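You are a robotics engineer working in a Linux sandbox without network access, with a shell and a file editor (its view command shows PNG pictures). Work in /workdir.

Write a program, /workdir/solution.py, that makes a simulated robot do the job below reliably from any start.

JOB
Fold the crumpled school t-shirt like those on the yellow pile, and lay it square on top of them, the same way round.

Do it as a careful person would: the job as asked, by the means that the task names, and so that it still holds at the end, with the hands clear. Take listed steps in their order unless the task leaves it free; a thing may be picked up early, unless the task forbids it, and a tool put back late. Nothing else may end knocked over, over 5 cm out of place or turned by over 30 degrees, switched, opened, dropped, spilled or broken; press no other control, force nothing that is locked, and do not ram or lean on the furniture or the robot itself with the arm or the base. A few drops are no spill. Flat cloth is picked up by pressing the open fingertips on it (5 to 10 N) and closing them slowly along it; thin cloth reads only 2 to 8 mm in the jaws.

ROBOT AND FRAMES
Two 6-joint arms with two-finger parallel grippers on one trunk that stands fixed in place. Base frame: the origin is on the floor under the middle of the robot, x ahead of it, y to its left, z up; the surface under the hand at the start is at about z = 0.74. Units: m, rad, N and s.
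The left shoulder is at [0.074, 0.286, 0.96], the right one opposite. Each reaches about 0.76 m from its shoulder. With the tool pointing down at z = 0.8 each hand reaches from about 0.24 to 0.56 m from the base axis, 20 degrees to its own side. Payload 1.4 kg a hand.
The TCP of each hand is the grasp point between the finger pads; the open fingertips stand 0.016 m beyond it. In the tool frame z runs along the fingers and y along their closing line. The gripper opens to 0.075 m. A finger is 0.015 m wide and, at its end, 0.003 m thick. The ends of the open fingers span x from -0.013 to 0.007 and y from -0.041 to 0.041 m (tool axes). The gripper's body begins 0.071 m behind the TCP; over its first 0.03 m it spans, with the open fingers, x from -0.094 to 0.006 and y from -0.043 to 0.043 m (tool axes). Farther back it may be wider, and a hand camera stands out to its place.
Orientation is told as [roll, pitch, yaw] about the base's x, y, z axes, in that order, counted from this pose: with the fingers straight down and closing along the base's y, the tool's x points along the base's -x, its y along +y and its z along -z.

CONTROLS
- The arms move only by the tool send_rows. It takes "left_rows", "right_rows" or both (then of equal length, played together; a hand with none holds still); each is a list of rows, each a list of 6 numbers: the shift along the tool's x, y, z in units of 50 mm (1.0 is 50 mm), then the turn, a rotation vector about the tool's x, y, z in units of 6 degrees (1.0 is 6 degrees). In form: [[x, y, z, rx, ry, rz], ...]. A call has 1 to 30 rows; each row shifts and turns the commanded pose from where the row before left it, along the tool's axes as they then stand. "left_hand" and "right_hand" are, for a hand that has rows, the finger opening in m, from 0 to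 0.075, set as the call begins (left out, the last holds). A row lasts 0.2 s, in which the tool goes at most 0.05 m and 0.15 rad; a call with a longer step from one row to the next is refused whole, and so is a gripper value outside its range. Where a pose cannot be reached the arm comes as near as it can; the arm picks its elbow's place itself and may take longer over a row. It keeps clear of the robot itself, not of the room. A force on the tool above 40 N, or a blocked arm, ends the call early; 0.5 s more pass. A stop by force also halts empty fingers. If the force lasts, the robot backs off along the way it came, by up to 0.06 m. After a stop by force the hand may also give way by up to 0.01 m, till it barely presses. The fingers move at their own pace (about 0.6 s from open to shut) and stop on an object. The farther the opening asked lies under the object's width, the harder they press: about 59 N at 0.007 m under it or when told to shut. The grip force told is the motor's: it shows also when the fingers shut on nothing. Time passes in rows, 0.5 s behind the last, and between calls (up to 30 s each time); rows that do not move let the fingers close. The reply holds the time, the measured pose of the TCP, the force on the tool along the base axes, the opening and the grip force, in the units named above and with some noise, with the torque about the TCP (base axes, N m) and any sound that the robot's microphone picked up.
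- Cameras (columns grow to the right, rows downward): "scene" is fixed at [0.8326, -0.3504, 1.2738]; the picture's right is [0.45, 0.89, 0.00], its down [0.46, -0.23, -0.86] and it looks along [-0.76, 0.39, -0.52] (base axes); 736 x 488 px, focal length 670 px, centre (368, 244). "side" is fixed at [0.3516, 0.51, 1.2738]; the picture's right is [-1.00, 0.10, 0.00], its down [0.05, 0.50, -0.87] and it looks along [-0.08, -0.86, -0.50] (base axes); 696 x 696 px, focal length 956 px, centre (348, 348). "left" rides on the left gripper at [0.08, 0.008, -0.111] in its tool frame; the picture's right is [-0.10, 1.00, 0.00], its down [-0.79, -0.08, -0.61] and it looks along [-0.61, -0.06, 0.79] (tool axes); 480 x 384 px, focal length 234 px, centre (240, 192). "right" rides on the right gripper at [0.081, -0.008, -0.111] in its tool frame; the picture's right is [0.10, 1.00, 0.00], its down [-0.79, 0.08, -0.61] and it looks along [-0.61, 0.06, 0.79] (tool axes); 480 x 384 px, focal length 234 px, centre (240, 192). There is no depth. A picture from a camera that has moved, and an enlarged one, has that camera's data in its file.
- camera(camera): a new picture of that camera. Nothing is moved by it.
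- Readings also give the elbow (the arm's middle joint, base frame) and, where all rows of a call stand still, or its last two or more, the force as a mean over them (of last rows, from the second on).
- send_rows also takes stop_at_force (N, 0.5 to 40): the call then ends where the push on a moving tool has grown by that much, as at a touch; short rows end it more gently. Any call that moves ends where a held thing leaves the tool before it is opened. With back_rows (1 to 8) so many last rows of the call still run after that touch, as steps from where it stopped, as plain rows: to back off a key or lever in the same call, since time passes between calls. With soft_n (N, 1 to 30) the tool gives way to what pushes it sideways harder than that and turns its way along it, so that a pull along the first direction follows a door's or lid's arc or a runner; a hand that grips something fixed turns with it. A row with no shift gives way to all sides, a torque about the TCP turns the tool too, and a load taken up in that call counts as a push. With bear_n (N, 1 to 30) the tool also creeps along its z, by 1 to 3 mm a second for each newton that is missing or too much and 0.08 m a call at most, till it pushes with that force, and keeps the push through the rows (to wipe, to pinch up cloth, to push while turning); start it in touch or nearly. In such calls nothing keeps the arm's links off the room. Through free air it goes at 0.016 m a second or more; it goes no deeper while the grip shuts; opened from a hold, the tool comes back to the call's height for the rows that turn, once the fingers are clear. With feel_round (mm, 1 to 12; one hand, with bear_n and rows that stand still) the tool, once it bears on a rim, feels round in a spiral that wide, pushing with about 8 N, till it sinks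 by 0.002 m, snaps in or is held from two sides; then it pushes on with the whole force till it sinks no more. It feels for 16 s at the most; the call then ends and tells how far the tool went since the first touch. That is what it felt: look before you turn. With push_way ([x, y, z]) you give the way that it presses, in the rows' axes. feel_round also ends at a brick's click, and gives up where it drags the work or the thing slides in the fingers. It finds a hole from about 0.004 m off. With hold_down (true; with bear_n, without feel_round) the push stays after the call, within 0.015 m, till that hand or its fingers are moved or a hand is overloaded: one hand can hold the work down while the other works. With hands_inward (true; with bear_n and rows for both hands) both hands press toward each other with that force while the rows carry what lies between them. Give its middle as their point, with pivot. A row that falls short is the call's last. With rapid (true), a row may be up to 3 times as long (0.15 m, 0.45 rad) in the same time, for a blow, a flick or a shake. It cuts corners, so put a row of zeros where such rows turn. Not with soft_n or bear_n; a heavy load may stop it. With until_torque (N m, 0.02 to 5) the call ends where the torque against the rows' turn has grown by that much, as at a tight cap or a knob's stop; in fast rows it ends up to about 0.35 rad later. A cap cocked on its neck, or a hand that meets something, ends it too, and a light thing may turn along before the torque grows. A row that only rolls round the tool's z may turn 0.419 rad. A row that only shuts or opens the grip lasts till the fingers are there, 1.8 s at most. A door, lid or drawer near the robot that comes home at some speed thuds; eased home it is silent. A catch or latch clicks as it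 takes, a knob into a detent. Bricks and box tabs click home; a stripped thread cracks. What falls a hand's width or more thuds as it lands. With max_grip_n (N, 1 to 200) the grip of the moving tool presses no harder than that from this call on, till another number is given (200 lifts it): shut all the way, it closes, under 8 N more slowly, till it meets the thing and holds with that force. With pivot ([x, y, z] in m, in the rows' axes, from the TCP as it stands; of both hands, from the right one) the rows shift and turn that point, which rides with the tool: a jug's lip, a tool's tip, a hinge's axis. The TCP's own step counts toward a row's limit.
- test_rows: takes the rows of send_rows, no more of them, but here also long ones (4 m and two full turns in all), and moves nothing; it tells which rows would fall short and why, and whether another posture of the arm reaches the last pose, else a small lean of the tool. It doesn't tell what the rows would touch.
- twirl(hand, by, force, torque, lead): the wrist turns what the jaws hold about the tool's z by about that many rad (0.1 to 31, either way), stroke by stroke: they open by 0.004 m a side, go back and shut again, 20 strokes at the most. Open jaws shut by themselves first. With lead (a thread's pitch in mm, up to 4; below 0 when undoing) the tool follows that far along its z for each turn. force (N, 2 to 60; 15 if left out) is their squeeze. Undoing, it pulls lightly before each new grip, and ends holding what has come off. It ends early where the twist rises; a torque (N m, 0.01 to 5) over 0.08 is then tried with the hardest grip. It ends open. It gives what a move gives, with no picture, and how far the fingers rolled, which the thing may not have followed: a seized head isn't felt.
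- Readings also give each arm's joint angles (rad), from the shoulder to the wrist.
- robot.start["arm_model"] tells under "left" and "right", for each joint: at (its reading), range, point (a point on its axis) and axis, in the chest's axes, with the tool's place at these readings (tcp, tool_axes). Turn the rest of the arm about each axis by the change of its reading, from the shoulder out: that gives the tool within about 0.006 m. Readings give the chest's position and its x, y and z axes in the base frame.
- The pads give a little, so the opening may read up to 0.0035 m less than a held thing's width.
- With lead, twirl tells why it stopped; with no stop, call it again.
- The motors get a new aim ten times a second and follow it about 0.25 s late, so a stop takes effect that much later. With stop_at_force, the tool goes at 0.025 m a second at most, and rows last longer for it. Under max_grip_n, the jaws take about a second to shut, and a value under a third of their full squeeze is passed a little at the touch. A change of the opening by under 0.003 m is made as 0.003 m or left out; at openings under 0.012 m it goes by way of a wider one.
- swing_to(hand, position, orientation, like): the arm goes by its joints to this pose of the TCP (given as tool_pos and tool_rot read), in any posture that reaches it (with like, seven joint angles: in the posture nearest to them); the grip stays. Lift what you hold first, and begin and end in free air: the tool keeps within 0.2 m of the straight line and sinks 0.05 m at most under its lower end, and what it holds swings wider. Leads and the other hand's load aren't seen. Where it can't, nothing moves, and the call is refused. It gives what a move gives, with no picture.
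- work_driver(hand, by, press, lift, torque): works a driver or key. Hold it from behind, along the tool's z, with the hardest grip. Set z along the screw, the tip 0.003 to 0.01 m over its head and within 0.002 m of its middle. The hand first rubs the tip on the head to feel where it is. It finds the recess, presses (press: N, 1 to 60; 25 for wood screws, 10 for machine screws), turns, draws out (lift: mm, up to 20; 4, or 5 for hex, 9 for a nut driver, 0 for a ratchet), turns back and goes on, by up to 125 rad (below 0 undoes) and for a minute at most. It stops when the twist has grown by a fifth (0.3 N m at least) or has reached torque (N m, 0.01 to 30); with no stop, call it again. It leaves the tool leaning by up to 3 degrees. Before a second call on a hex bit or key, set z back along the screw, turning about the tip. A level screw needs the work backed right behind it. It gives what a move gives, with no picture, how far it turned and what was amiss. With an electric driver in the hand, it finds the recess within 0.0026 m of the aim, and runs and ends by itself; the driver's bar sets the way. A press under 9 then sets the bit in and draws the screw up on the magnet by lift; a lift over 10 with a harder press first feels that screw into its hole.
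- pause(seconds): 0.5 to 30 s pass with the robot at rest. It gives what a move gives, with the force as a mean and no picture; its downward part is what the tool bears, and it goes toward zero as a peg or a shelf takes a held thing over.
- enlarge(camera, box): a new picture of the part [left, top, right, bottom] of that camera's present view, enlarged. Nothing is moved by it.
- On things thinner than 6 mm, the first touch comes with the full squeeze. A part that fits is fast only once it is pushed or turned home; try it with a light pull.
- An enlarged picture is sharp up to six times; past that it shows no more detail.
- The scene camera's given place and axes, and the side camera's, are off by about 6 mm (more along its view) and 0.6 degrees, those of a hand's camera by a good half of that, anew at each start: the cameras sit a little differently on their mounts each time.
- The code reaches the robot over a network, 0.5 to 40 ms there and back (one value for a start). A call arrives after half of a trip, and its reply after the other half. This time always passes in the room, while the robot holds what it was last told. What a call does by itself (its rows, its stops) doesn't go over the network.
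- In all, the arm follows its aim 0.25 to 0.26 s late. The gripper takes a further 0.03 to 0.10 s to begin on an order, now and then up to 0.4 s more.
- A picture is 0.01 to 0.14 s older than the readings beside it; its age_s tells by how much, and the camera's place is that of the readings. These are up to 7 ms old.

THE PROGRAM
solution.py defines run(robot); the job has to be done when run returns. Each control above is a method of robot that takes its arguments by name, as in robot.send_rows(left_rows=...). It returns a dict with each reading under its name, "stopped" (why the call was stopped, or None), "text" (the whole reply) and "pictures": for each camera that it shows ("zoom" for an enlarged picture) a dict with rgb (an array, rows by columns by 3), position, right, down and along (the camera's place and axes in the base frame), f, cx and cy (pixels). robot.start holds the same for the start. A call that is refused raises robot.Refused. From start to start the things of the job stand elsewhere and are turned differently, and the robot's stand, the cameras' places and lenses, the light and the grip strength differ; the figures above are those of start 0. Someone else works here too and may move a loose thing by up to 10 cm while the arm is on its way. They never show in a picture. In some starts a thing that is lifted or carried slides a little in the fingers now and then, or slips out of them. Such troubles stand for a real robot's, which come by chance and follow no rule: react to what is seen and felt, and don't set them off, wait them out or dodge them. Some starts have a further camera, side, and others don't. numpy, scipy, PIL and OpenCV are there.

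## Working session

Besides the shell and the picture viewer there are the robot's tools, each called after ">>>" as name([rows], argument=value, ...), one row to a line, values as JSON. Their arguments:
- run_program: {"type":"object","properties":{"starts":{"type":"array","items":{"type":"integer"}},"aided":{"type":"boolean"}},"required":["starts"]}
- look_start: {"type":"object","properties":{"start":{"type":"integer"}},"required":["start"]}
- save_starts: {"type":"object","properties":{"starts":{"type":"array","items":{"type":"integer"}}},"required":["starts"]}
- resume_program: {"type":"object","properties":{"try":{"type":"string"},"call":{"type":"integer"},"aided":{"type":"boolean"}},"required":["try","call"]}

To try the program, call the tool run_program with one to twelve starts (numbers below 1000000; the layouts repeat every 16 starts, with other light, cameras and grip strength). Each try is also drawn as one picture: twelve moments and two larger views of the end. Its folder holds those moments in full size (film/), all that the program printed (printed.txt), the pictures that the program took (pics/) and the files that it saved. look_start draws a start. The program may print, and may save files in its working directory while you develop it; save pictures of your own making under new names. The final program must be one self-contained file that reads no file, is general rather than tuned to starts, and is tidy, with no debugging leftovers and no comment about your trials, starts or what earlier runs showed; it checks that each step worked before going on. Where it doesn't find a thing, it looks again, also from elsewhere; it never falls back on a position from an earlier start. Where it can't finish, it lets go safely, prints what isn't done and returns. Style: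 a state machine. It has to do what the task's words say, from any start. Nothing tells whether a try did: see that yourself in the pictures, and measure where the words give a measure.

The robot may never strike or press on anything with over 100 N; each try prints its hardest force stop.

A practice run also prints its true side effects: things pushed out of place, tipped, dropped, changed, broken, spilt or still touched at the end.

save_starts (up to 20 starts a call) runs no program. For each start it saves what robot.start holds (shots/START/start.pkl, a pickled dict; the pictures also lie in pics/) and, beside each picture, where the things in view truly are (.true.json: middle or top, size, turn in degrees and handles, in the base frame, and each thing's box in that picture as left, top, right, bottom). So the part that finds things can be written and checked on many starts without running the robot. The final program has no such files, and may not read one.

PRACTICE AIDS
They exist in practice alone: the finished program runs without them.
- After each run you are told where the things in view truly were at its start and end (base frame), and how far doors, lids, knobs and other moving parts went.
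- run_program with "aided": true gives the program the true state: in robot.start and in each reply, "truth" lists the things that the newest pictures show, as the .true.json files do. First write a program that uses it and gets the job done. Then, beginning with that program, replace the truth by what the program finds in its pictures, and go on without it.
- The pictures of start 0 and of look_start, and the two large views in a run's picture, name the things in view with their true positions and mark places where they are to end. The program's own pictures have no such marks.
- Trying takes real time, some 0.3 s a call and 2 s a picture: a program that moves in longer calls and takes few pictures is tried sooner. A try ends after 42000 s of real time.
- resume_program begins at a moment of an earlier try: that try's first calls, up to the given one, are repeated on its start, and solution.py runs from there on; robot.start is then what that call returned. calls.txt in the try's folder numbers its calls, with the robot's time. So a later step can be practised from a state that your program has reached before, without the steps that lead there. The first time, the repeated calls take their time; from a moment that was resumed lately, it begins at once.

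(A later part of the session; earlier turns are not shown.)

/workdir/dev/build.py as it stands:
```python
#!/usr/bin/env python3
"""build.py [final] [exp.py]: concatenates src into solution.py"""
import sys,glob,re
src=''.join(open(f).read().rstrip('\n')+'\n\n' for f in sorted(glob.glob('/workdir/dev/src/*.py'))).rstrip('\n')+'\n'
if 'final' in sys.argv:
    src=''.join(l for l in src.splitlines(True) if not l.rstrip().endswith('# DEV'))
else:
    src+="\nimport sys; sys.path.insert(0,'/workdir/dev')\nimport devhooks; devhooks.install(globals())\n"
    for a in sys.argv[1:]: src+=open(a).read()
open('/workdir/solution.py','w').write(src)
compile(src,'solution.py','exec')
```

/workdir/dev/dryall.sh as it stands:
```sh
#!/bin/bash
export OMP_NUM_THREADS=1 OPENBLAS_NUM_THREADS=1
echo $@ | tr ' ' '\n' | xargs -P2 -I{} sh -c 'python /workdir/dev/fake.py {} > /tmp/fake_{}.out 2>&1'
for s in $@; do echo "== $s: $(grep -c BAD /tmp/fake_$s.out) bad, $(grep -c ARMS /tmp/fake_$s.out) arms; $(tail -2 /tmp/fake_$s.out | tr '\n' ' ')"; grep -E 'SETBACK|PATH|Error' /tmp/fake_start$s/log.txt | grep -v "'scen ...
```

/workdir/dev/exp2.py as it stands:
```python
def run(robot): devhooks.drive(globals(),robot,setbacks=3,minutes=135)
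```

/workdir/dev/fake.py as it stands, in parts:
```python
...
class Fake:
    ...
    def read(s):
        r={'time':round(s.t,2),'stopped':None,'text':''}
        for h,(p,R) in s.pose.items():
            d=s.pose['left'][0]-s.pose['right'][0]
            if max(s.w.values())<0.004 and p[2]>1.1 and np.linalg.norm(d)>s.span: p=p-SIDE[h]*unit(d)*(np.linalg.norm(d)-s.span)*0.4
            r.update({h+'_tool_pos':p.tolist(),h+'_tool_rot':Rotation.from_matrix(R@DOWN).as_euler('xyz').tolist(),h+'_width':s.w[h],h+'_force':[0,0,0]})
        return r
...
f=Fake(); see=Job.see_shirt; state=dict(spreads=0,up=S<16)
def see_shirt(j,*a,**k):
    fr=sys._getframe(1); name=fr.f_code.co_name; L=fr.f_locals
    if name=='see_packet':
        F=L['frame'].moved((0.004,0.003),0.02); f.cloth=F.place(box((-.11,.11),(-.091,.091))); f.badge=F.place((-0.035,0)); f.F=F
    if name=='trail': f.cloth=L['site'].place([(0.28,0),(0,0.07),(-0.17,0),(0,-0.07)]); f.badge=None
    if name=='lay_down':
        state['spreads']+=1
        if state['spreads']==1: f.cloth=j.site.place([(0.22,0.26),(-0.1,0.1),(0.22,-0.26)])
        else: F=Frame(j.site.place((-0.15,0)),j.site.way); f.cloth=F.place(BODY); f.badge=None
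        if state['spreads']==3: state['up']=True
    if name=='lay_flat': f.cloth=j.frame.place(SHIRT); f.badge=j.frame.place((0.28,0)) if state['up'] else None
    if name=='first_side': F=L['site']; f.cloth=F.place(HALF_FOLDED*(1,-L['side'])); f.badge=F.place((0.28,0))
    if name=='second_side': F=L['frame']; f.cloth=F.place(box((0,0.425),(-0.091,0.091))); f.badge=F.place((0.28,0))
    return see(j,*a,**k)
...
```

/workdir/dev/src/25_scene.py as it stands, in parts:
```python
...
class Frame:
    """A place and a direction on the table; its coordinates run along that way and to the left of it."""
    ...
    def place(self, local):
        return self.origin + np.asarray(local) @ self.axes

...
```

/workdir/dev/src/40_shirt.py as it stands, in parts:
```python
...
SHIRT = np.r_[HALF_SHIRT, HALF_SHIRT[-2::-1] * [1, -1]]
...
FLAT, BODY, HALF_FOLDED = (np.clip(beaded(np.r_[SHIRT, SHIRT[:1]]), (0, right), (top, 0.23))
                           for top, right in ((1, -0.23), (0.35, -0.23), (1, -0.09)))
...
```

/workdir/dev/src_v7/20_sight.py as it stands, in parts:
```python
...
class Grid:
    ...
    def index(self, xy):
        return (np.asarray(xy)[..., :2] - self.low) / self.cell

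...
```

```bash
cd /workdir; cat dev/src/20_sight.py dev/src/25_scene.py
```

```text
# ---------------------------------------------------------------- pictures and maps

# The open gripper in the left hand's picture, in focal lengths from the centre; mirrored for the right.
GRIPPER_OUTLINE = (np.array([(172, 154), (188, 164), (190, 294), (228, 292), (230, 266), (294, 262), (285, 152),
                             (301, 144), (440, 272), (424, 320), (396, 420), (98, 420), (102, 342), (50, 284)])
                   - [240, 192]) / 233.6


def disc(radius):
    size = 2 * int(round(radius)) + 1
    return cv2.getStructuringElement(cv2.MORPH_ELLIPSE, (size, size))


def grown(mask, radius):
    """The mask widened by so many cells, or narrowed for a radius below zero."""
    change = cv2.dilate if radius > 0 else cv2.erode
    return change(mask.astype(np.uint8), disc(abs(radius))) > 0


def blur(image, sigma):
    return cv2.GaussianBlur(image.astype(np.float32), (0, 0), sigma)


class Grid:
    """Square cells over a part of the table; rows run along x and columns along y."""

    def __init__(self, low, high, cell):
        self.low, self.cell = np.array(low, float), cell
        self.shape = tuple(np.ceil((np.array(high) - self.low) / cell).astype(int))
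        self.xy = self.place(np.moveaxis(np.indices(self.shape), 0, -1))

    def place(self, index):
        return self.low + np.asarray(index) * self.cell

    def index(self, xy):
        return (np.asarray(xy)[..., :2] - self.low) / self.cell

    def sample(self, layer, xy, order=1):
        return ndimage.map_coordinates(layer.astype(np.float32), np.moveaxis(self.index(xy), -1, 0), order=order)

    def fill(self, polygon):
        mask = np.zeros(self.shape, np.uint8)
        cv2.fillPoly(mask, [np.round(self.index(polygon)[:, ::-1] * 16).astype(np.int32)], 1, shift=4)
        return mask > 0

    def outline(self, mask):
        contours = cv2.findContours(mask.astype(np.uint8), cv2.RETR_EXTERNAL, cv2.CHAIN_APPROX_NONE)[0]
        return self.place(max(contours, key=cv2.contourArea)[:, 0, ::-1])


ROOM = Grid((0.0, -1.0), (1.05, 1.0), 0.003)


def around(centre, reach, cell=0.002):
    return Grid(np.asarray(centre)[:2] - reach, np.asarray(centre)[:2] + reach, cell)


class Lens:
    """Where a hand's camera stood for a picture: as it was given, and corrected by an offset."""

    def __init__(self, arm, picture):
        self.hand, self.read = arm.hand, arm.read
        self.f, self.centre = picture['f'], np.array([picture['cx'], picture['cy']]) - 0.5
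        self.given = np.array(picture['position']), np.array([picture[k] for k in ('right', 'down', 'along')])
        self.basis = error_basis(arm.hand, *arm.read)
        self.correct(self.basis @ arm.errors)

    def correct(self, offset):
        self.offset = offset
        R = turn(offset[3:])
        self.pivot = self.read[0] + offset[:3]
        self.position, self.axes = self.pivot + R @ (self.given[0] - self.read[0]), self.given[1] @ R.T

    def project(self, points):
        local = (points - self.position) @ self.axes.T
        depth = np.maximum(local[..., 2:], 1e-3)
        return self.centre + self.f * local[..., :2] / depth

    def ground(self, pixels):
        """Where pixels meet the table, and how that changes with the offset."""
        rays = at((pixels - self.centre) / self.f, 1.0) @ self.axes
        points = self.position + rays * (TABLE - self.position[2]) / rays[:, 2:]
        slide = np.concatenate([np.broadcast_to(np.eye(2), (len(rays), 2, 2)), -(rays[:, :2] / rays[:, 2:])[..., None]], 2)
        swing = np.swapaxes(np.cross(np.eye(3), (points - self.pivot)[:, None]), 1, 2)
        return points[:, :2], np.concatenate([slide, slide @ swing], 2)


class View:
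    """A hand camera's picture, with the pixels that show cloth and those that the robot hides."""

    def __init__(self, hand, picture, arms):
        self.lens, self.rgb = Lens(arms[hand], picture), np.asarray(picture['rgb'])
        self.clear = ~self._own_parts(arms[OTHER[hand]])

    def flat(self, layer, grid, z=TABLE):
        pixels = self.lens.project(at(grid.xy, z)).astype(np.float32)
        return cv2.remap(layer.astype(np.float32), pixels, None, cv2.INTER_LINEAR)

    def quality(self, grid, z=TABLE):
        """For each cell, the squared sine of the angle under which it is seen; zero where it is not."""
        rays = at(grid.xy, z) - self.lens.position
        return rays[..., 2] ** 2 / dot(rays, rays) * (self.flat(self.clear, grid, z) > 0.99)

    def cover(self, solids):
        """The pixels that convex solids cover, each given by points."""
        lens, mask = self.lens, np.zeros(self.rgb.shape[:2], np.uint8)
        for points in solids:
            points = points[(points - lens.position) @ lens.axes[2] > 0.03]
            if len(points) > 2:
                cv2.fillConvexPoly(mask, cv2.convexHull((16 * lens.project(points)).astype(np.int32)), 1, shift=4)
        return mask > 0

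    def _own_parts(self, other):
        ring = at(heading(np.linspace(0, 2 * np.pi, 12, endpoint=False)), 0.0)
        shell = np.r_[ring, np.roll(ring, 1, 1), np.roll(ring, 2, 1)] * (BALLS[:, 4, None, None] + 0.016)
        spheres = balls(other.hand, inverse(other.hand, *other.read)[0])[:, None] + shell
        solids = [spheres[GRIPPER].reshape(-1, 3), *spheres[GRIPPER.stop:]]
        solids.append(np.stack(np.meshgrid(*np.linspace(*SHELF, 12).T), -1).reshape(-1, 3))
        hidden = self.cover(solids).astype(np.uint8)
        outline = self.lens.centre + self.lens.f * GRIPPER_OUTLINE * [SIDE[self.lens.hand], 1]
        cv2.fillPoly(hidden, [outline.astype(np.int32)], 1)
        hidden[[0, -1]] = hidden[:, [0, -1]] = 1
        return hidden > 0

    def classify(self, white):
        self.colour = (blur(self.rgb, 0.7) + 2) / white
        red, green, blue = np.moveaxis(self.colour, -1, 0)
        self.light = self.colour.mean(-1)
        self.pale = self.colour.min(-1) > 0.72 * self.colour.max(-1)
        self.cloth = (blue < 0.72 * green) & (green > 0.68 * red) & (self.light > 0.06)
        self.badge = (green > 1.1 * red) & (blue < 0.85 * green) & (self.light > 0.15)
        self.cloth |= self.badge


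def table_white(views):
    """The table's colour as one camera shows it: that of the brightest pale pixels in its views."""
    pixels = np.concatenate([view.rgb[view.clear][::7] for view in views]) + 2.0
    pixels = pixels[pixels.min(1) > 0.55 * pixels.max(1)]
    light = pixels.mean(1)
    return np.median(pixels[light > 0.8 * np.percentile(light, 98)], 0).astype(np.float32)


class Grain:
    """The faint mottling of the bare table that a view shows, seen from above."""

    def __init__(self, view):
        self.lens, self.lens_then = view.lens, copy.copy(view.lens)
        bare = view.clear & ~grown(view.cloth, 5)
        bare &= grown(grown(view.pale & (view.light > 0.58), 3), -7)
        self.seen = seen = view.flat(bare, ROOM) > 0.99
        level = view.flat(np.log(view.rgb.mean(-1) + 3), ROOM) * seen
        wide = blur(seen, 6) + 1e-6
        fine = (blur(level, 1.2) / (blur(seen, 1.2) + 1e-6) - blur(level, 6) / wide) * seen
        self.pattern = np.clip(4000 * (fine - blur(fine, 6) / wide) * seen, -120, 120).astype(np.int8)

    def pixels(self, cells):
        return self.lens_then.project(at(ROOM.place(cells), TABLE))

    def link(self, other, half=14, reach=24):
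        """Pixels of both views that show the same patches of the table, or None."""
        size, edge, pairs = (2 * half, 2 * half), half + reach, []
        usable = (cv2.blur(self.seen * 1.0, size) > 0.8) & (cv2.blur(other.seen * 1.0, size) > 0.5)
        usable[:edge] = usable[-edge:] = usable[:, :edge] = usable[:, -edge:] = False
        one, two = self.pattern.astype(np.float32), other.pattern.astype(np.float32)
        for i, j in np.argwhere(usable[::half, ::half]) * half:
            patch = one[i - half:i + half, j - half:j + half]
            if (np.abs(patch) == 120).mean() > 0.03:
                continue
            score = cv2.matchTemplate(two[i - edge:i + edge, j - edge:j + edge], patch, cv2.TM_CCORR_NORMED)
            _, best, _, (u, v) = cv2.minMaxLoc(score)
            if best > 0.55 and 0 < min(u, v) and max(u, v) < 2 * reach:
                before, after = score[[v - 1, v], [u, u - 1]], score[[v + 1, v], [u, u + 1]]
                shift = np.array([v, u]) - reach + 0.5 * (before - after) / (before + after - 2 * best - 1e-9)
                pairs.append([i, j, i + shift[0], j + shift[1]])
        if len(pairs) < 4:
            return None
        here, there = np.reshape(pairs, (-1, 2, 2)).swapaxes(0, 1).copy() - 0.5
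        model, agreed = cv2.estimateAffinePartial2D(here, there, ransacReprojThreshold=2.5)
        if model is None or agreed.sum() < 4:
            return None
        return self, other, self.pixels(here[agreed[:, 0] > 0]), other.pixels(there[agreed[:, 0] > 0])


class Bundle:
    """Fits both arms' errors so that their cameras agree on the table; it keeps its first views and the latest."""

    def __init__(self, arms, views):
        self.arms, self.kept = arms, len(views)
        for _ in range(2):
            self.grains, self.links = [], []
            self.add(views, len(views), 8)

    def add(self, views, partners=5, steps=5):
        for new in map(Grain, views):
            nearest = sorted(self.grains, key=lambda old: -(old.seen & new.seen).sum())[:partners]
            self.links += filter(None, map(new.link, nearest))
            self.grains.append(new)
        self.grains[self.kept:-14] = []
        self.links = [link for link in self.links if link[0] in self.grains and link[1] in self.grains]
        self._fit(steps)

    def _fit(self, steps):
        count, lenses = len(ERROR_SPREAD), [grain.lens for grain in self.grains]
        rows = {grain: np.arange(6 * k, 6 * k + 6) for k, grain in enumerate(self.grains)}
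        basis = np.concatenate([np.kron([lens.hand == hand for hand in SIDE], lens.basis) for lens in lenses])
        spread, play = np.tile(ERROR_SPREAD, 2) ** 2, np.tile([0.0008] * 3 + [0.0035] * 3, (len(lenses), 1)) ** 2
        offsets, strays = np.concatenate([lens.offset for lens in lenses]), np.ones((len(lenses), 1))
        for step in range(steps):
            prior = np.linalg.inv(basis * spread @ basis.T + np.diag((play * strays).ravel()))
            normal, pull, agreed = prior.copy(), prior @ offsets, [np.zeros((0, 2))]
            for one, two, here, there in self.links:
                (a, slope_a), (b, slope_b) = one.lens.ground(here), two.lens.ground(there)
                miss = np.linalg.norm(a - b, axis=1)
                weight = 1 / (1 + (miss / max(0.002, 0.02 * 0.5 ** step)) ** 2) / 0.003 ** 2
                slope, both = np.concatenate([slope_a, -slope_b], 2), np.r_[rows[one], rows[two]]
                normal[np.ix_(both, both)] += np.einsum('nia,nib->ab', slope * weight[:, None, None], slope)
                pull[both] += np.einsum('n,nia,ni->a', weight, slope, a - b)
                agreed.append(a[miss < 0.003] if np.median(miss) < 0.003 else a[:0])
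            offsets = offsets - np.linalg.solve(normal, pull)
            errors = spread * (basis.T @ prior @ offsets)
            strays = np.maximum(((offsets - basis @ errors).reshape(-1, 6) ** 2 / play).mean(1, keepdims=True) / 2, 1)
            for lens, offset in zip(lenses, offsets.reshape(-1, 6)):
                lens.correct(offset)
        self.arms['left'].errors, self.arms['right'].errors = errors[:count], errors[count:]
        self.agreed = np.concatenate(agreed)


class Map:
    """What several views show at one height, seen from above: cloth is what all of them take for cloth."""

    def __init__(self, views, grid, z=TABLE + 0.004):
        self.grid, self.views = grid, views
        self.seen = np.zeros(grid.shape, bool)
        bare, best = np.zeros(grid.shape, bool), np.zeros(grid.shape)
        self.colour, self.badge = np.zeros(grid.shape + (3,), np.float32), np.zeros(grid.shape, bool)
        for view in views:
            quality = view.quality(grid, z)
            seen = quality > 0.06
            self.seen |= seen
            bare |= seen & (view.flat(view.cloth, grid, z) < 0.5)
            better = seen & (quality > best)
            best[better] = quality[better]
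            self.colour[better] = view.flat(view.colour, grid, z)[better]
            self.badge |= seen & (view.flat(view.badge, grid, z) > 0.5)
        self.cloth = grown(grown(self.seen & ~bare, -1), 1)
        self.badge &= self.cloth

    def blobs(self, least=0.006):
        labels, count = ndimage.label(grown(self.cloth, 1))
        masks = [ndimage.binary_fill_holes(self.cloth & (labels == k + 1)) for k in range(count)
                 if (labels == k + 1).sum() * self.grid.cell ** 2 > least]
        return sorted(masks, key=np.sum, reverse=True)

# ---------------------------------------------------------------- the table and the pile


def find_table(views, agreed):
    """Cells of the table's top, and those among them on which nothing but cloth lies."""
    votes = weight = 0
    for view in views:
        quality = view.quality(ROOM)
        votes = votes + quality * view.flat(view.cloth | view.pale & (view.light > 0.6), ROOM)
        weight = weight + quality
    labels, count = ndimage.label(grown(grown(votes > 0.55 * weight + 0.01, -4), 4))
    hits = np.bincount(ROOM.sample(labels, agreed, 0).astype(int), minlength=count + 2)
    bare = labels == 1 + np.argmax(hits[1:])
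    table = ROOM.fill(cv2.convexHull(ROOM.outline(bare).astype(np.float32))[:, 0])
    return table, bare


def find_room(table, bare, cloth):
    """The free part of the table, bare or under the shirt, within reach and clear of other things; and those things."""
    free = bare | grown(cloth, 17) & table
    things = grown(grown(table & ~free & (shelf_distance(ROOM.xy) > 0.06), -10), 10)
    near = np.min([np.linalg.norm(ROOM.xy - shoulder_axis(hand)[:2], axis=-1) for hand in SIDE], 0) < 0.77
    return grown(grown(free, 5), -5) & near & ~grown(things, 22), things


def depth_in(mask, grid):
    """How far each cell lies inside a mask; below zero outside it."""
    return grid.cell * (ndimage.distance_transform_edt(mask) - ndimage.distance_transform_edt(~mask))


class Frame:
    """A place and a direction on the table; its coordinates run along that way and to the left of it."""

    def __init__(self, origin, way):
        self.origin, self.way = np.array(origin, float), unit(way)

    @property
    def axes(self):
        return np.array([self.way, across(self.way)])

    def place(self, local):
        return self.origin + np.asarray(local) @ self.axes

    def above(self, local):
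        """Points in the air from two coordinates and a height over the table."""
        local = np.asarray(local, float)
        return at(self.place(local[..., :2]), TABLE + local[..., 2])

    def routes(self, plan):
        return {hand: self.above(points) for hand, points in plan.items()}

    def local(self, xy):
        return (np.asarray(xy)[..., :2] - self.origin) @ self.axes.T

    def moved(self, shift, angle=0.0):
        """A copy that is shifted along its own axes and turned."""
        other = copy.copy(self)
        other.origin, other.way = self.place(shift), heading(bearing(self.way) + angle)
        return other

    def angle_to(self, other):
        return wrap(bearing(other.way) - bearing(self.way))


def box(along, sideways):
    """The corners of a rectangle between two limits each way."""
    return np.array([(along[i], sideways[j]) for i, j in ((0, 0), (0, 1), (1, 1), (1, 0))], float)


def beaded(corners, step=0.01):
    """Evenly spaced points along a chain of corners."""
    corners = np.asarray(corners, float)
    lengths = np.r_[0, np.cumsum(np.linalg.norm(np.diff(corners, axis=0), axis=1))]
    return np.stack([np.interp(np.arange(0, lengths[-1], step), lengths, column) for column in corners.T], -1)


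def spread_over(grid, mask, count=90):
    """About so many table points, evenly spread over a mask."""
    step = max(1, int(np.sqrt(mask.sum() / count)))
    return at(grid.xy[::step, ::step][mask[::step, ::step]], TABLE)


def points_in(polygon, margin=0.03):
    return spread_over(ROOM, grown(ROOM.fill(polygon), margin / ROOM.cell))


def find_sites(room, footprint, effort, angles):
    """For each angle, the frame in which a footprint lies on the free table at the least effort; (cost, frame), best first.

    The effort is told by a function; it is given one that turns the hands' local points into places in many frames.
    """
    origins = ROOM.xy[::5, ::5][(room[::5, ::5] > 0) & (ROOM.xy[::5, ::5, 0] < 0.75)]
    footprint, sites = beaded(np.r_[footprint, footprint[:1]], 0.05), []
    footprint = np.r_[footprint, (footprint[::3] + footprint.mean(0)) / 2]
    for angle in angles:
        frame = Frame((0, 0), heading(angle))
        margins = ROOM.sample(room, origins[:, None] + frame.place(footprint), 0)
        costs = (8 * np.maximum(0.008 - margins, 0) + 0.03 * np.maximum(0.04 - margins, 0)).sum(1)
        costs += effort(lambda plan: {hand: at(origins, 0.0)[:, None] + route for hand, route in frame.routes(plan).items()})
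        sites.append((costs.min(), Frame(origins[costs.argmin()], frame.way)))
    return sorted(sites, key=cheapest)


def cheapest(option):
    return option[0]


def uncrossed(plan):
    """The angles of a frame in which the left hand ends its route to the left of the right one."""
    return np.radians(np.arange(10, 171, 10)) - bearing(plan['left'][-1] - plan['right'][-1])


def abreast(profile, span):
    """Routes for both hands side by side, from a list of (way travelled, height); the left hand is at half the span."""
    return {hand: np.insert(np.array(profile, float), 1, side * span / 2, 1) for hand, side in SIDE.items()}


def find_badge(views, near, within=0.08):
    """Where the lines of sight to the badge meet near a point, or None if no view shows it whole."""
    grid, weight = around(near, within + 0.03), 0.04
    normal, pull, count = weight * np.outer(UP, UP), weight * near[2] * UP, 0
    for view in views:
        labels = ndimage.label(grown(grown(view.flat(view.badge, grid, near[2]) > 0.5, -3), 3))[0]
        spots = [labels == label for label in np.unique(labels)[1:]]
        spots = [(np.linalg.norm(grid.xy[spot].mean(0) - near[:2]), spot) for spot in spots if spot.sum() * grid.cell ** 2 > 0.0005]
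        miss, spot = min(spots, key=cheapest, default=(np.inf, None))
        if miss < within and view.quality(grid, near[2])[grown(spot, 2)].min() > 0.15:
            way = unit(at(grid.xy[spot].mean(0), near[2]) - view.lens.position)
            sideways = np.eye(3) - np.outer(way, way)
            normal, pull, count = normal + sideways, pull + sideways @ view.lens.position, count + 1
    return np.linalg.solve(normal, pull) if count else None


class Packet(Frame):
    """Folded cloth seen from above: the rectangle round its middle, with the way along its length to the collar."""

    def __init__(self, grid, mask, badge, top):
        cells, outline = grid.xy[mask], grid.outline(mask)
        chords = (np.roll(outline, 30, 0) - outline) @ (1, 1j)
        ways = heading(np.angle((chords ** 4 / (np.abs(chords) ** 3 + 1e-12)).sum()) / 4 + np.array([0, np.pi / 2]))
        low, high = np.percentile(cells @ ways.T, [2, 98], axis=0)
        super().__init__((low + high) / 2 @ ways, ways[np.argmax(high - low)])
        self.width, self.length = np.sort(high - low) / 0.96
        self.top = top
        self.fullness = len(cells) * grid.cell ** 2 / (self.length * self.width)
        self.overhang = (np.abs(self.local(outline)) - (self.length / 2, self.width / 2)).max()
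        self.badge = None
        if badge is not None:
            self.way *= 1 if (self.local(badge)[0] < 0) == (self.length < 0.32) else -1
            self.badge = self.local(badge)

    def corners(self, margin=0.0):
        return self.place(box(*np.outer([self.length / 2 + margin, self.width / 2 + margin], [-1, 1])))

    def block(self, bottom=TABLE, margin=0.0):
        return np.r_[at(self.corners(margin), bottom), at(self.corners(margin), self.top + margin)]


def find_stack(views, near):
    """The stack with a badge on top near a point, measured without its sides; None if there is no such thing."""
    badge = find_badge(views, near, 0.14)
    if badge is None:
        return None
    grid = around(badge, 0.26)
    chart = Map(views, grid, badge[2] - 0.004)
    chart.cloth &= Map(views, grid, TABLE + 0.008).cloth
    for blob in chart.blobs():
        if grid.sample(blob, badge[None])[0] > 0.5:
            return Packet(grid, blob, badge, badge[2])
    return None


def cloth_patches(views, table):
    chart = Map(views, ROOM, TABLE + 0.02)
    chart.cloth &= table
    return chart.blobs(0.015)


def find_pile(views, table):
    """The fullest rectangle with a badge on top among the patches of cloth."""
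    stacks = [find_stack(views, at(ROOM.xy[blob].mean(0), TABLE + 0.04)) for blob in cloth_patches(views, table)]
    return max((stack for stack in stacks if stack and stack.fullness > 0.9), key=lambda stack: stack.fullness, default=None)


def locate_on_pile(views, pile, packet, badge):
    """The pile and the packet on it, moved so that they cover the cloth in the views with the badge at its place."""
    packet = copy.copy(packet)
    packet.origin, packet.way, packet.top = badge[:2], pile.way, pile.top + 0.01
    zones = [view.clear & view.cover([pile.block(TABLE, 0.12)]) for view in views]
    area = sum((view.clear & view.cover([pile.block()])).sum() for view in views)

    def both(change):
        return pile.moved(change[:2], 7 * change[2]), packet.moved(change[3:5], 7 * change[5]).moved(-packet.badge)

    def misfit(change):
        below, above = both(change)
        wrong = sum(((view.cover([below.block(), above.block(pile.top)]) != view.cloth) & zone).sum()
                    for view, zone in zip(views, zones))
        return wrong / area + 1.2 * np.abs(change[:3]).sum() + change[3:] ** 2 @ (500, 500, 5)

    change = np.zeros(6)
    for step in np.repeat([0.02, 0.01, 0.005, 0.0025], 4):
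        change = min(change + step * np.r_[np.zeros((1, 6)), np.eye(6), -np.eye(6)], key=misfit)
    return both(change)


def beyond(shift, angle):
    """A shift and a turn, each made longer by the slack that soft cloth takes up before it follows."""
    return shift + unit(shift) * min(np.linalg.norm(shift), 0.008), angle + np.clip(angle, -0.08, 0.08)


def way_round(pile, packet, distance):
    """Frames that take the packet round the pile to a place in line with it, at a distance from its middle."""
    shares, start, askew = np.linspace(0, 1, 13), pile.local(packet.origin), pile.angle_to(packet)
    shift, angle = beyond((distance, 0) - start, -askew)
    line, angles = start + shares[:, None] * shift, askew + angle * np.minimum(1.4 * shares, 1)
    keep_out = np.stack([distance + np.minimum(0.07 * np.abs(angles), 0.035), np.full(len(shares), pile.width / 2 + 0.16)], -1)
    line[1:] /= np.minimum((np.abs(line) / keep_out).max(1), 1)[1:, None]
    return [pile.moved(*step) for step in zip(line, angles)]
```

```bash
cd /workdir; sed -n 255,275p dev/src/50_job.py
```

```text
    def hold_taut(self):
        """Lift the shirt with both hands and draw them apart; returns the length of cloth between them."""
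        hands = self.hands
        apart = np.clip(np.linalg.norm(hands['left'].tip - hands['right'].tip), 0.25, 0.43)
        hands.hang({hand: route[0] for hand, route in
                    self.spread_site(0.48)[0].routes(abreast([(-0.17, 0.48)], self.lay_sign * apart)).items()})
        self.span = hands.stretch(0.52) - 0.012
        self.trace('taut', round(self.span, 3))  # DEV
        return self.span

    def spread(self):
        """Hold the shirt up taut by two corners; if they are no farther apart than those of the hem, lay it as by those."""
        self.side = self.lay_sign
        return self.lay_flat if self.hold_taut() < 2 * HEM[1] + 0.005 else self.lay_down

    def lay_down(self):
        """Draw the shirt down on the table from both hands, with its lowest part trailing."""
        site, routes = self.spread_site(self.span)
        self.trace('spread', round(self.span, 3), site.origin, site.way)  # DEV
        self.hands.carry(routes, firm=0.05)
```

```bash
cd /workdir; python - <<'E'
s=open('dev/fake.py').read()
a=s.index("    if name=='lay_down':"); b=s.index("    if name=='first_side'")
s=s[:a]+"""    if name=='leave':
        up=sys._getframe(2); site=up.f_locals.get('site')
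        if up.f_code.co_name=='lay_down':
            state['spreads']+=1
            if state['spreads']==1: f.cloth=site.place([(0.22,0.26),(-0.1,0.1),(0.22,-0.26)])
            else: F=Frame(site.place((-0.15,0)),site.way); f.cloth=F.place(BODY); f.badge=None
            if state['spreads']==3: state['up']=True
        else: f.cloth=j.frame.place(SHIRT); f.badge=j.frame.place((0.28,0)) if state['up'] else None
"""+s[b:]
open('dev/fake.py','w').write(s)
E
python dev/build.py dev/exp2.py; time dev/dryall.sh 0 1 2 19
```

```text
== 0: 0 bad, 0 arms; None None robot time 221 cpu 35 
PATH survey take_tip start_afresh trail trail try_span lay_down take_corners spread lay_down take_hem lay_flat first_side second_side roll stage stage stack square_up square_up
== 1: 0 bad, 0 arms; None None robot time 237 cpu 35 
PATH survey take_tip start_afresh trail trail try_span lay_down take_corners spread lay_down take_hem lay_flat first_side second_side roll stage stage stage stack square_up square_up
== 2: 0 bad, 0 arms; None None robot time 224 cpu 34 
PATH survey take_tip start_afresh trail trail try_span lay_down take_corners spread lay_down take_hem lay_flat first_side second_side roll stage stage stack square_up square_up
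== 19: 0 bad, 0 arms; None None robot time 277 cpu 40 
PATH survey take_tip start_afresh trail trail try_span lay_down take_corners spread lay_down take_hem lay_flat turn_over spread lay_down take_hem lay_flat first_side second_side roll stage stage stack square_up square_up
real	1m16.719s
user	2m17.752s
sys	0m7.500s
```

```bash
cd /workdir; grep -n -A22 'STATE roll' runs/028*start17/log.txt | cut -c1-260 | head -40; echo; grep -n -A16 'STATE roll' runs/028*start16/log.txt | cut -c1-260 | head -22
```

```text
167:[142 277s 6732] STATE roll
168-[142 277s 6733] roll 3.43 [('left', array([ 0.281, -0.137]), array([-3.115,  0.   ,  0.   ])), ('right', array([ 0.423, -0.133]), array([0.026, 0.349, 0.009]))]
169-[142 277s 6733] travel cost 9.1
170-   143 281.8s dt4.4 real15 l n12 tip[ 0.284 -0.109  0.809] lag[ 3. 27. -2.] F[2.5, 5.5, 3.1] w0.0449 | r n12 tip[ 0.415 -0.153  0.809] lag[ -8. -19.   1.] F[-4.0, -12.5, -1.5] w0.0451 ['rapid', 'left_hand', 'right_hand'] 
171-   144 283.0s dt1.2 real29 l n3 tip[ 0.275 -0.12   0.746] lag[-6. 16.  1.] F[-5.4, 13.6, 7.6] w0.0446 | r n3 tip[ 0.416 -0.139  0.75 ] lag[-7. -6.  6.] F[1.0, -10.0, 19.3] w0.0451 [] 
172-   145 283.9s dt0.9 real43 l n2 tip[ 0.275 -0.12   0.746] lag[-6. 16.  1.] F[-3.5, 11.1, 6.9] w0.0446 | r n2 tip[ 0.415 -0.139  0.751] lag[-7. -5.  7.] F[7.5, -7.0, 11.4] w0.0451 ['bear_n'] 
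173-   146 289.5s dt5.6 real194 l n1 tip[ 0.275 -0.121  0.746] lag[-6. 15.  5.] F[-1.4, 3.9, 6.3] w0.006 | r n1 tip[ 0.416 -0.139  0.75 ] lag[-7. -6.  5.] F[3.6, -7.6, 8.8] w0.0031 ['max_grip_n', 'left_hand', 'right_hand'] 
174-   147 292.9s dt3.4 real117 l n13 tip[ 0.277 -0.193  0.86 ] lag[-3. -6.  5.] F[-1.8, 6.2, -0.7] w0.0029 | r n13 tip[ 0.425 -0.178  0.857] lag[-2.  5.  1.] F[3.7, 1.8, -0.1] w0.0029 [] 
175-   148 294.8s dt1.9 real103 l n6 tip[ 0.284 -0.33   0.767] lag[-0. -3.  5.] F[-2.1, 9.1, 0.8] w0.0029 | r n6 tip[ 0.428 -0.323  0.762] lag[-2.  0.  1.] F[-3.2, 1.7, 2.4] w0.0029 [] 
176-   149 295.7s dt0.9 real43 l n1 tip[ 0.283 -0.33   0.764] lag[-1. -2.  0.] F[2.5, -4.8, -0.8] w0.025 | r n1 tip[ 0.429 -0.323  0.762] lag[-0. -0. -1.] F[1.0, -0.7, -1.1] w0.025 ['left_hand', 'right_hand'] 
177-   150 301.4s dt5.7 real145 l n25 tip[ 0.284 -0.352  0.85 ] lag[-0.  0. -2.] F[-0.7, 0.2, -1.5] w0.025 | r n25 tip[ 0.432 -0.348  0.851] lag[ 1. -0. -1.] F[-0.2, 0.3, -1.9] w0.025 [] 
178-   151 304.1s dt2.7 real8 r n10 tip[ 0.277 -0.593  1.201] lag[1. 2. 2.] F[1.2, -0.2, 1.7] w0.0749 ['rapid', 'right_hand'] 
179-   153 306.2s dt2.1 real6 r n6 tip[ 0.424 -0.66   1.159] lag[-2. -0.  0.] F[-1.6, 0.5, -1.3] w0.0749 ['rapid', 'right_hand'] 
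180-   155 308.0s dt1.8 real6 r n5 tip[ 0.388 -0.654  1.038] lag[1. 2. 1.] F[-0.6, -0.3, 1.0] w0.0749 ['rapid', 'right_hand'] 
181-[156 308s 7447] pile [ 0.351 -0.712] [0.998 0.061] 0.7755420532050902 0.2064818836008391 0.17830950811055143 [-0.032  0.002] 0.9970209125242344
182-   157 311.9s dt3.9 real13 l n12 tip[0.322 0.083 1.17 ] lag[1. 1. 4.] F[0.5, -0.8, 0.8] w0.0749 | r n12 tip[ 0.342 -0.17   1.003] lag[ 0.  2. -0.] F[0.0, 0.6, 0.9] w0.0749 ['rapid', 'left_hand', 'right_hand'] 
183-[159 312s 7463] STATE take_stock
184-[159 312s 7464] packet [ 0.341 -0.242] [-0.415  0.91 ] [0.22  0.186 0.927 0.015] [-0.023  0.014] 0.7886903921606878
185-[159 312s 7464] packet truth [[0.357, -0.28, 0.741], [0.376, -0.252, 0.742], [0.282, -0.22, 0.759], [0.376, -0.197, 0.755]] [0.291, -0.145, 0.742] 0.26 0.8 {0.77: [0.355, -0.715, -89.0], 0.75: [0.365, -0.71, -91.0]}
186-[159 312s 7464] STATE stage
187-[159 312s 7465] shove right 1.42 13 13 [1.047 0.    0.   ] [-0.97   0.474 -0.691] hold [-0.014 -0.013] [ 0.584 -0.717  0.74 ] -2.02 [-0.527 -0.042]
188-   160 317.0s dt5.1 real16 l n11 tip[0.294 0.358 0.982] lag[0. 0. 0.] F[0.2, 0.2, 0.5] w0.0749 | r n11 tip[ 0.358 -0.253  0.811] lag[-0. -3.  1.] F[-3.5, -1.3, 0.3] w0.0749 ['rapid', 'right_hand'] 
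189-   161 318.1s dt1.1 real39 r n3 tip[ 0.356 -0.252  0.753] lag[-2. -2.  8.] F[2.5, 0.6, 22.4] w0.0749 [] 

186:[148 276s 6256] STATE roll
187-[148 276s 6256] roll 3.25 [('left', array([0.441, 0.017]), array([ 0.393, -0.081, -0.033])), ('right', array([ 0.301, -0.041]), array([0.393, 0.161, 0.067]))]
188-   149 280.4s dt4.7 real19 l n15 tip[0.442 0.025 0.812] lag[1. 8. 2.] F[-7.0, 8.1, -1.9] w0.0453 | r n15 tip[ 0.304 -0.044  0.815] lag[ 3. -2.  5.] F[-2.9, -6.7, 0.5] w0.045 ['rapid', 'left_hand', 'right_hand'] 
189-   150 281.5s dt1.1 real25 l n3 tip[0.44  0.024 0.746] lag[-1.  7.  0.] F[-8.8, 7.3, 2.9] w0.0453 | r n3 tip[ 0.301 -0.044  0.75 ] lag[-0. -3.  5.] F[2.8, -3.3, 1.9] w0.045 [] 
190-   151 282.5s dt1.0 real48 l n2 tip[0.439 0.023 0.744] lag[-1.  7. -1.] F[-6.6, 8.4, 6.0] w0.0453 | r n2 tip[ 0.302 -0.043  0.747] lag[ 1. -1.  2.] F[0.1, -4.7, 3.4] w0.045 ['bear_n'] 
191-   152 288.0s dt5.5 real338 l n1 tip[0.439 0.022 0.744] lag[-1.  5.  6.] F[-1.3, 5.8, 6.6] w0.0034 | r n1 tip[ 0.303 -0.043  0.747] lag[ 2. -2.  6.] F[-0.8, -5.3, 0.9] w0.0 ['max_grip_n', 'left_hand', 'right_hand'] 
192-[152 288s 6687] SETBACK roll the fingers shut on nothing
193-[152 288s 6687] STATE recover
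194-   153 289.3s dt1.3 real76 l n1 tip[0.436 0.023 0.745] lag[-4.  7.  7.] F[3.6, 2.8, 6.2] w0.0747 | r n1 tip[ 0.302 -0.042  0.747] lag[ 1. -1.  6.] F[-1.6, -3.2, 1.1] w0.075 ['left_hand', 'right_hand'] 
195-   154 291.0s dt1.7 real37 l n5 tip[0.442 0.018 0.85 ] lag[ 1.  1. -0.] F[1.8, -2.8, -1.2] w0.075 | r n5 tip[ 0.302 -0.039  0.855] lag[2. 2. 5.] F[2.0, 1.6, -0.1] w0.075 [] 
196-   155 294.2s dt3.2 real11 r n12 tip[ 0.358 -0.297  1.137] lag[3. 3. 1.] F[-1.0, -0.1, -0.9] w0.075 ['rapid', 'right_hand'] 
197-   157 296.4s dt2.2 real5 r n7 tip[ 0.365 -0.426  1.173] lag[-1. -0.  1.] F[-0.3, -0.5, -1.3] w0.075 ['rapid', 'right_hand'] 
198-   159 298.4s dt2.0 real6 r n6 tip[ 0.455 -0.4    1.066] lag[-1. -0. -0.] F[-1.4, 0.1, -1.2] w0.075 ['rapid', 'right_hand'] 
199-[160 298s 6826] pile [ 0.351 -0.464] [1. 0.] 0.77488976967218 0.20833333333333334 0.17708333333333331 [-0.032  0.001] 1.0056282352941177
200-   161 301.9s dt3.5 real7 l n9 tip[0.159 0.108 1.041] lag[ 1. -1.  2.] F[0.5, 0.0, 0.8] w0.075 | r n9 tip[ 0.35  -0.079  1.101] lag[-0. -4. -2.] F[0.1, 0.1, -0.9] w0.075 ['rapid', 'left_hand', 'right_hand'] 
201-   164 305.0s dt3.1 real8 l n11 tip[0.374 0.307 1.207] lag[-5. -6.  1.] F[-0.3, 0.3, -1.3] w0.075 | r n11 tip[0.363 0.06  1.14 ] lag[-0. -1.  1.] F[-1.7, -3.2, -2.2] w0.075 ['rapid', 'left_hand', 'right_hand'] 
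202-   167 307.9s dt2.9 real11 l n10 tip[0.443 0.429 1.205] lag[-1. -3. -1.] F[-1.5, -0.7, -3.1] w0.075 | r n10 tip[ 0.375 -0.352  1.116] lag[3. 3. 1.] F[0.1, -0.9, -1.0] w0.075 ['rapid', 'left_hand', 'right_hand'] 
--
207:[172 312s 6878] STATE roll
208-[172 312s 6878] roll 3.46 [('left', array([ 0.311, -0.049]), array([-2.775,  0.326,  0.125])), ('right', array([0.45 , 0.005]), array([0.367, 0.407, 0.156]))]
209-   173 320.0s dt7.6 real28 l n29 tip[ 0.312 -0.049  0.809] lag[ 1. -0. -1.] F[-0.9, -1.6, 0.1] w0.0446 | r n29 tip[ 0.444 -0.001  0.81 ] lag[-6. -6. -0.] F[-4.4, -4.1, 0.4] w0.045 ['rapid', 'left_hand', 'right_hand'] 
210-   174 321.1s dt1.1 real17 l n3 tip[ 0.312 -0.048  0.749] lag[1. 0. 4.] F[-1.5, 4.2, 3.5] w0.0446 | r n3 tip[0.448 0.006 0.749] lag[-2.  1.  4.] F[0.0, 1.3, 5.1] w0.045 [] 
```

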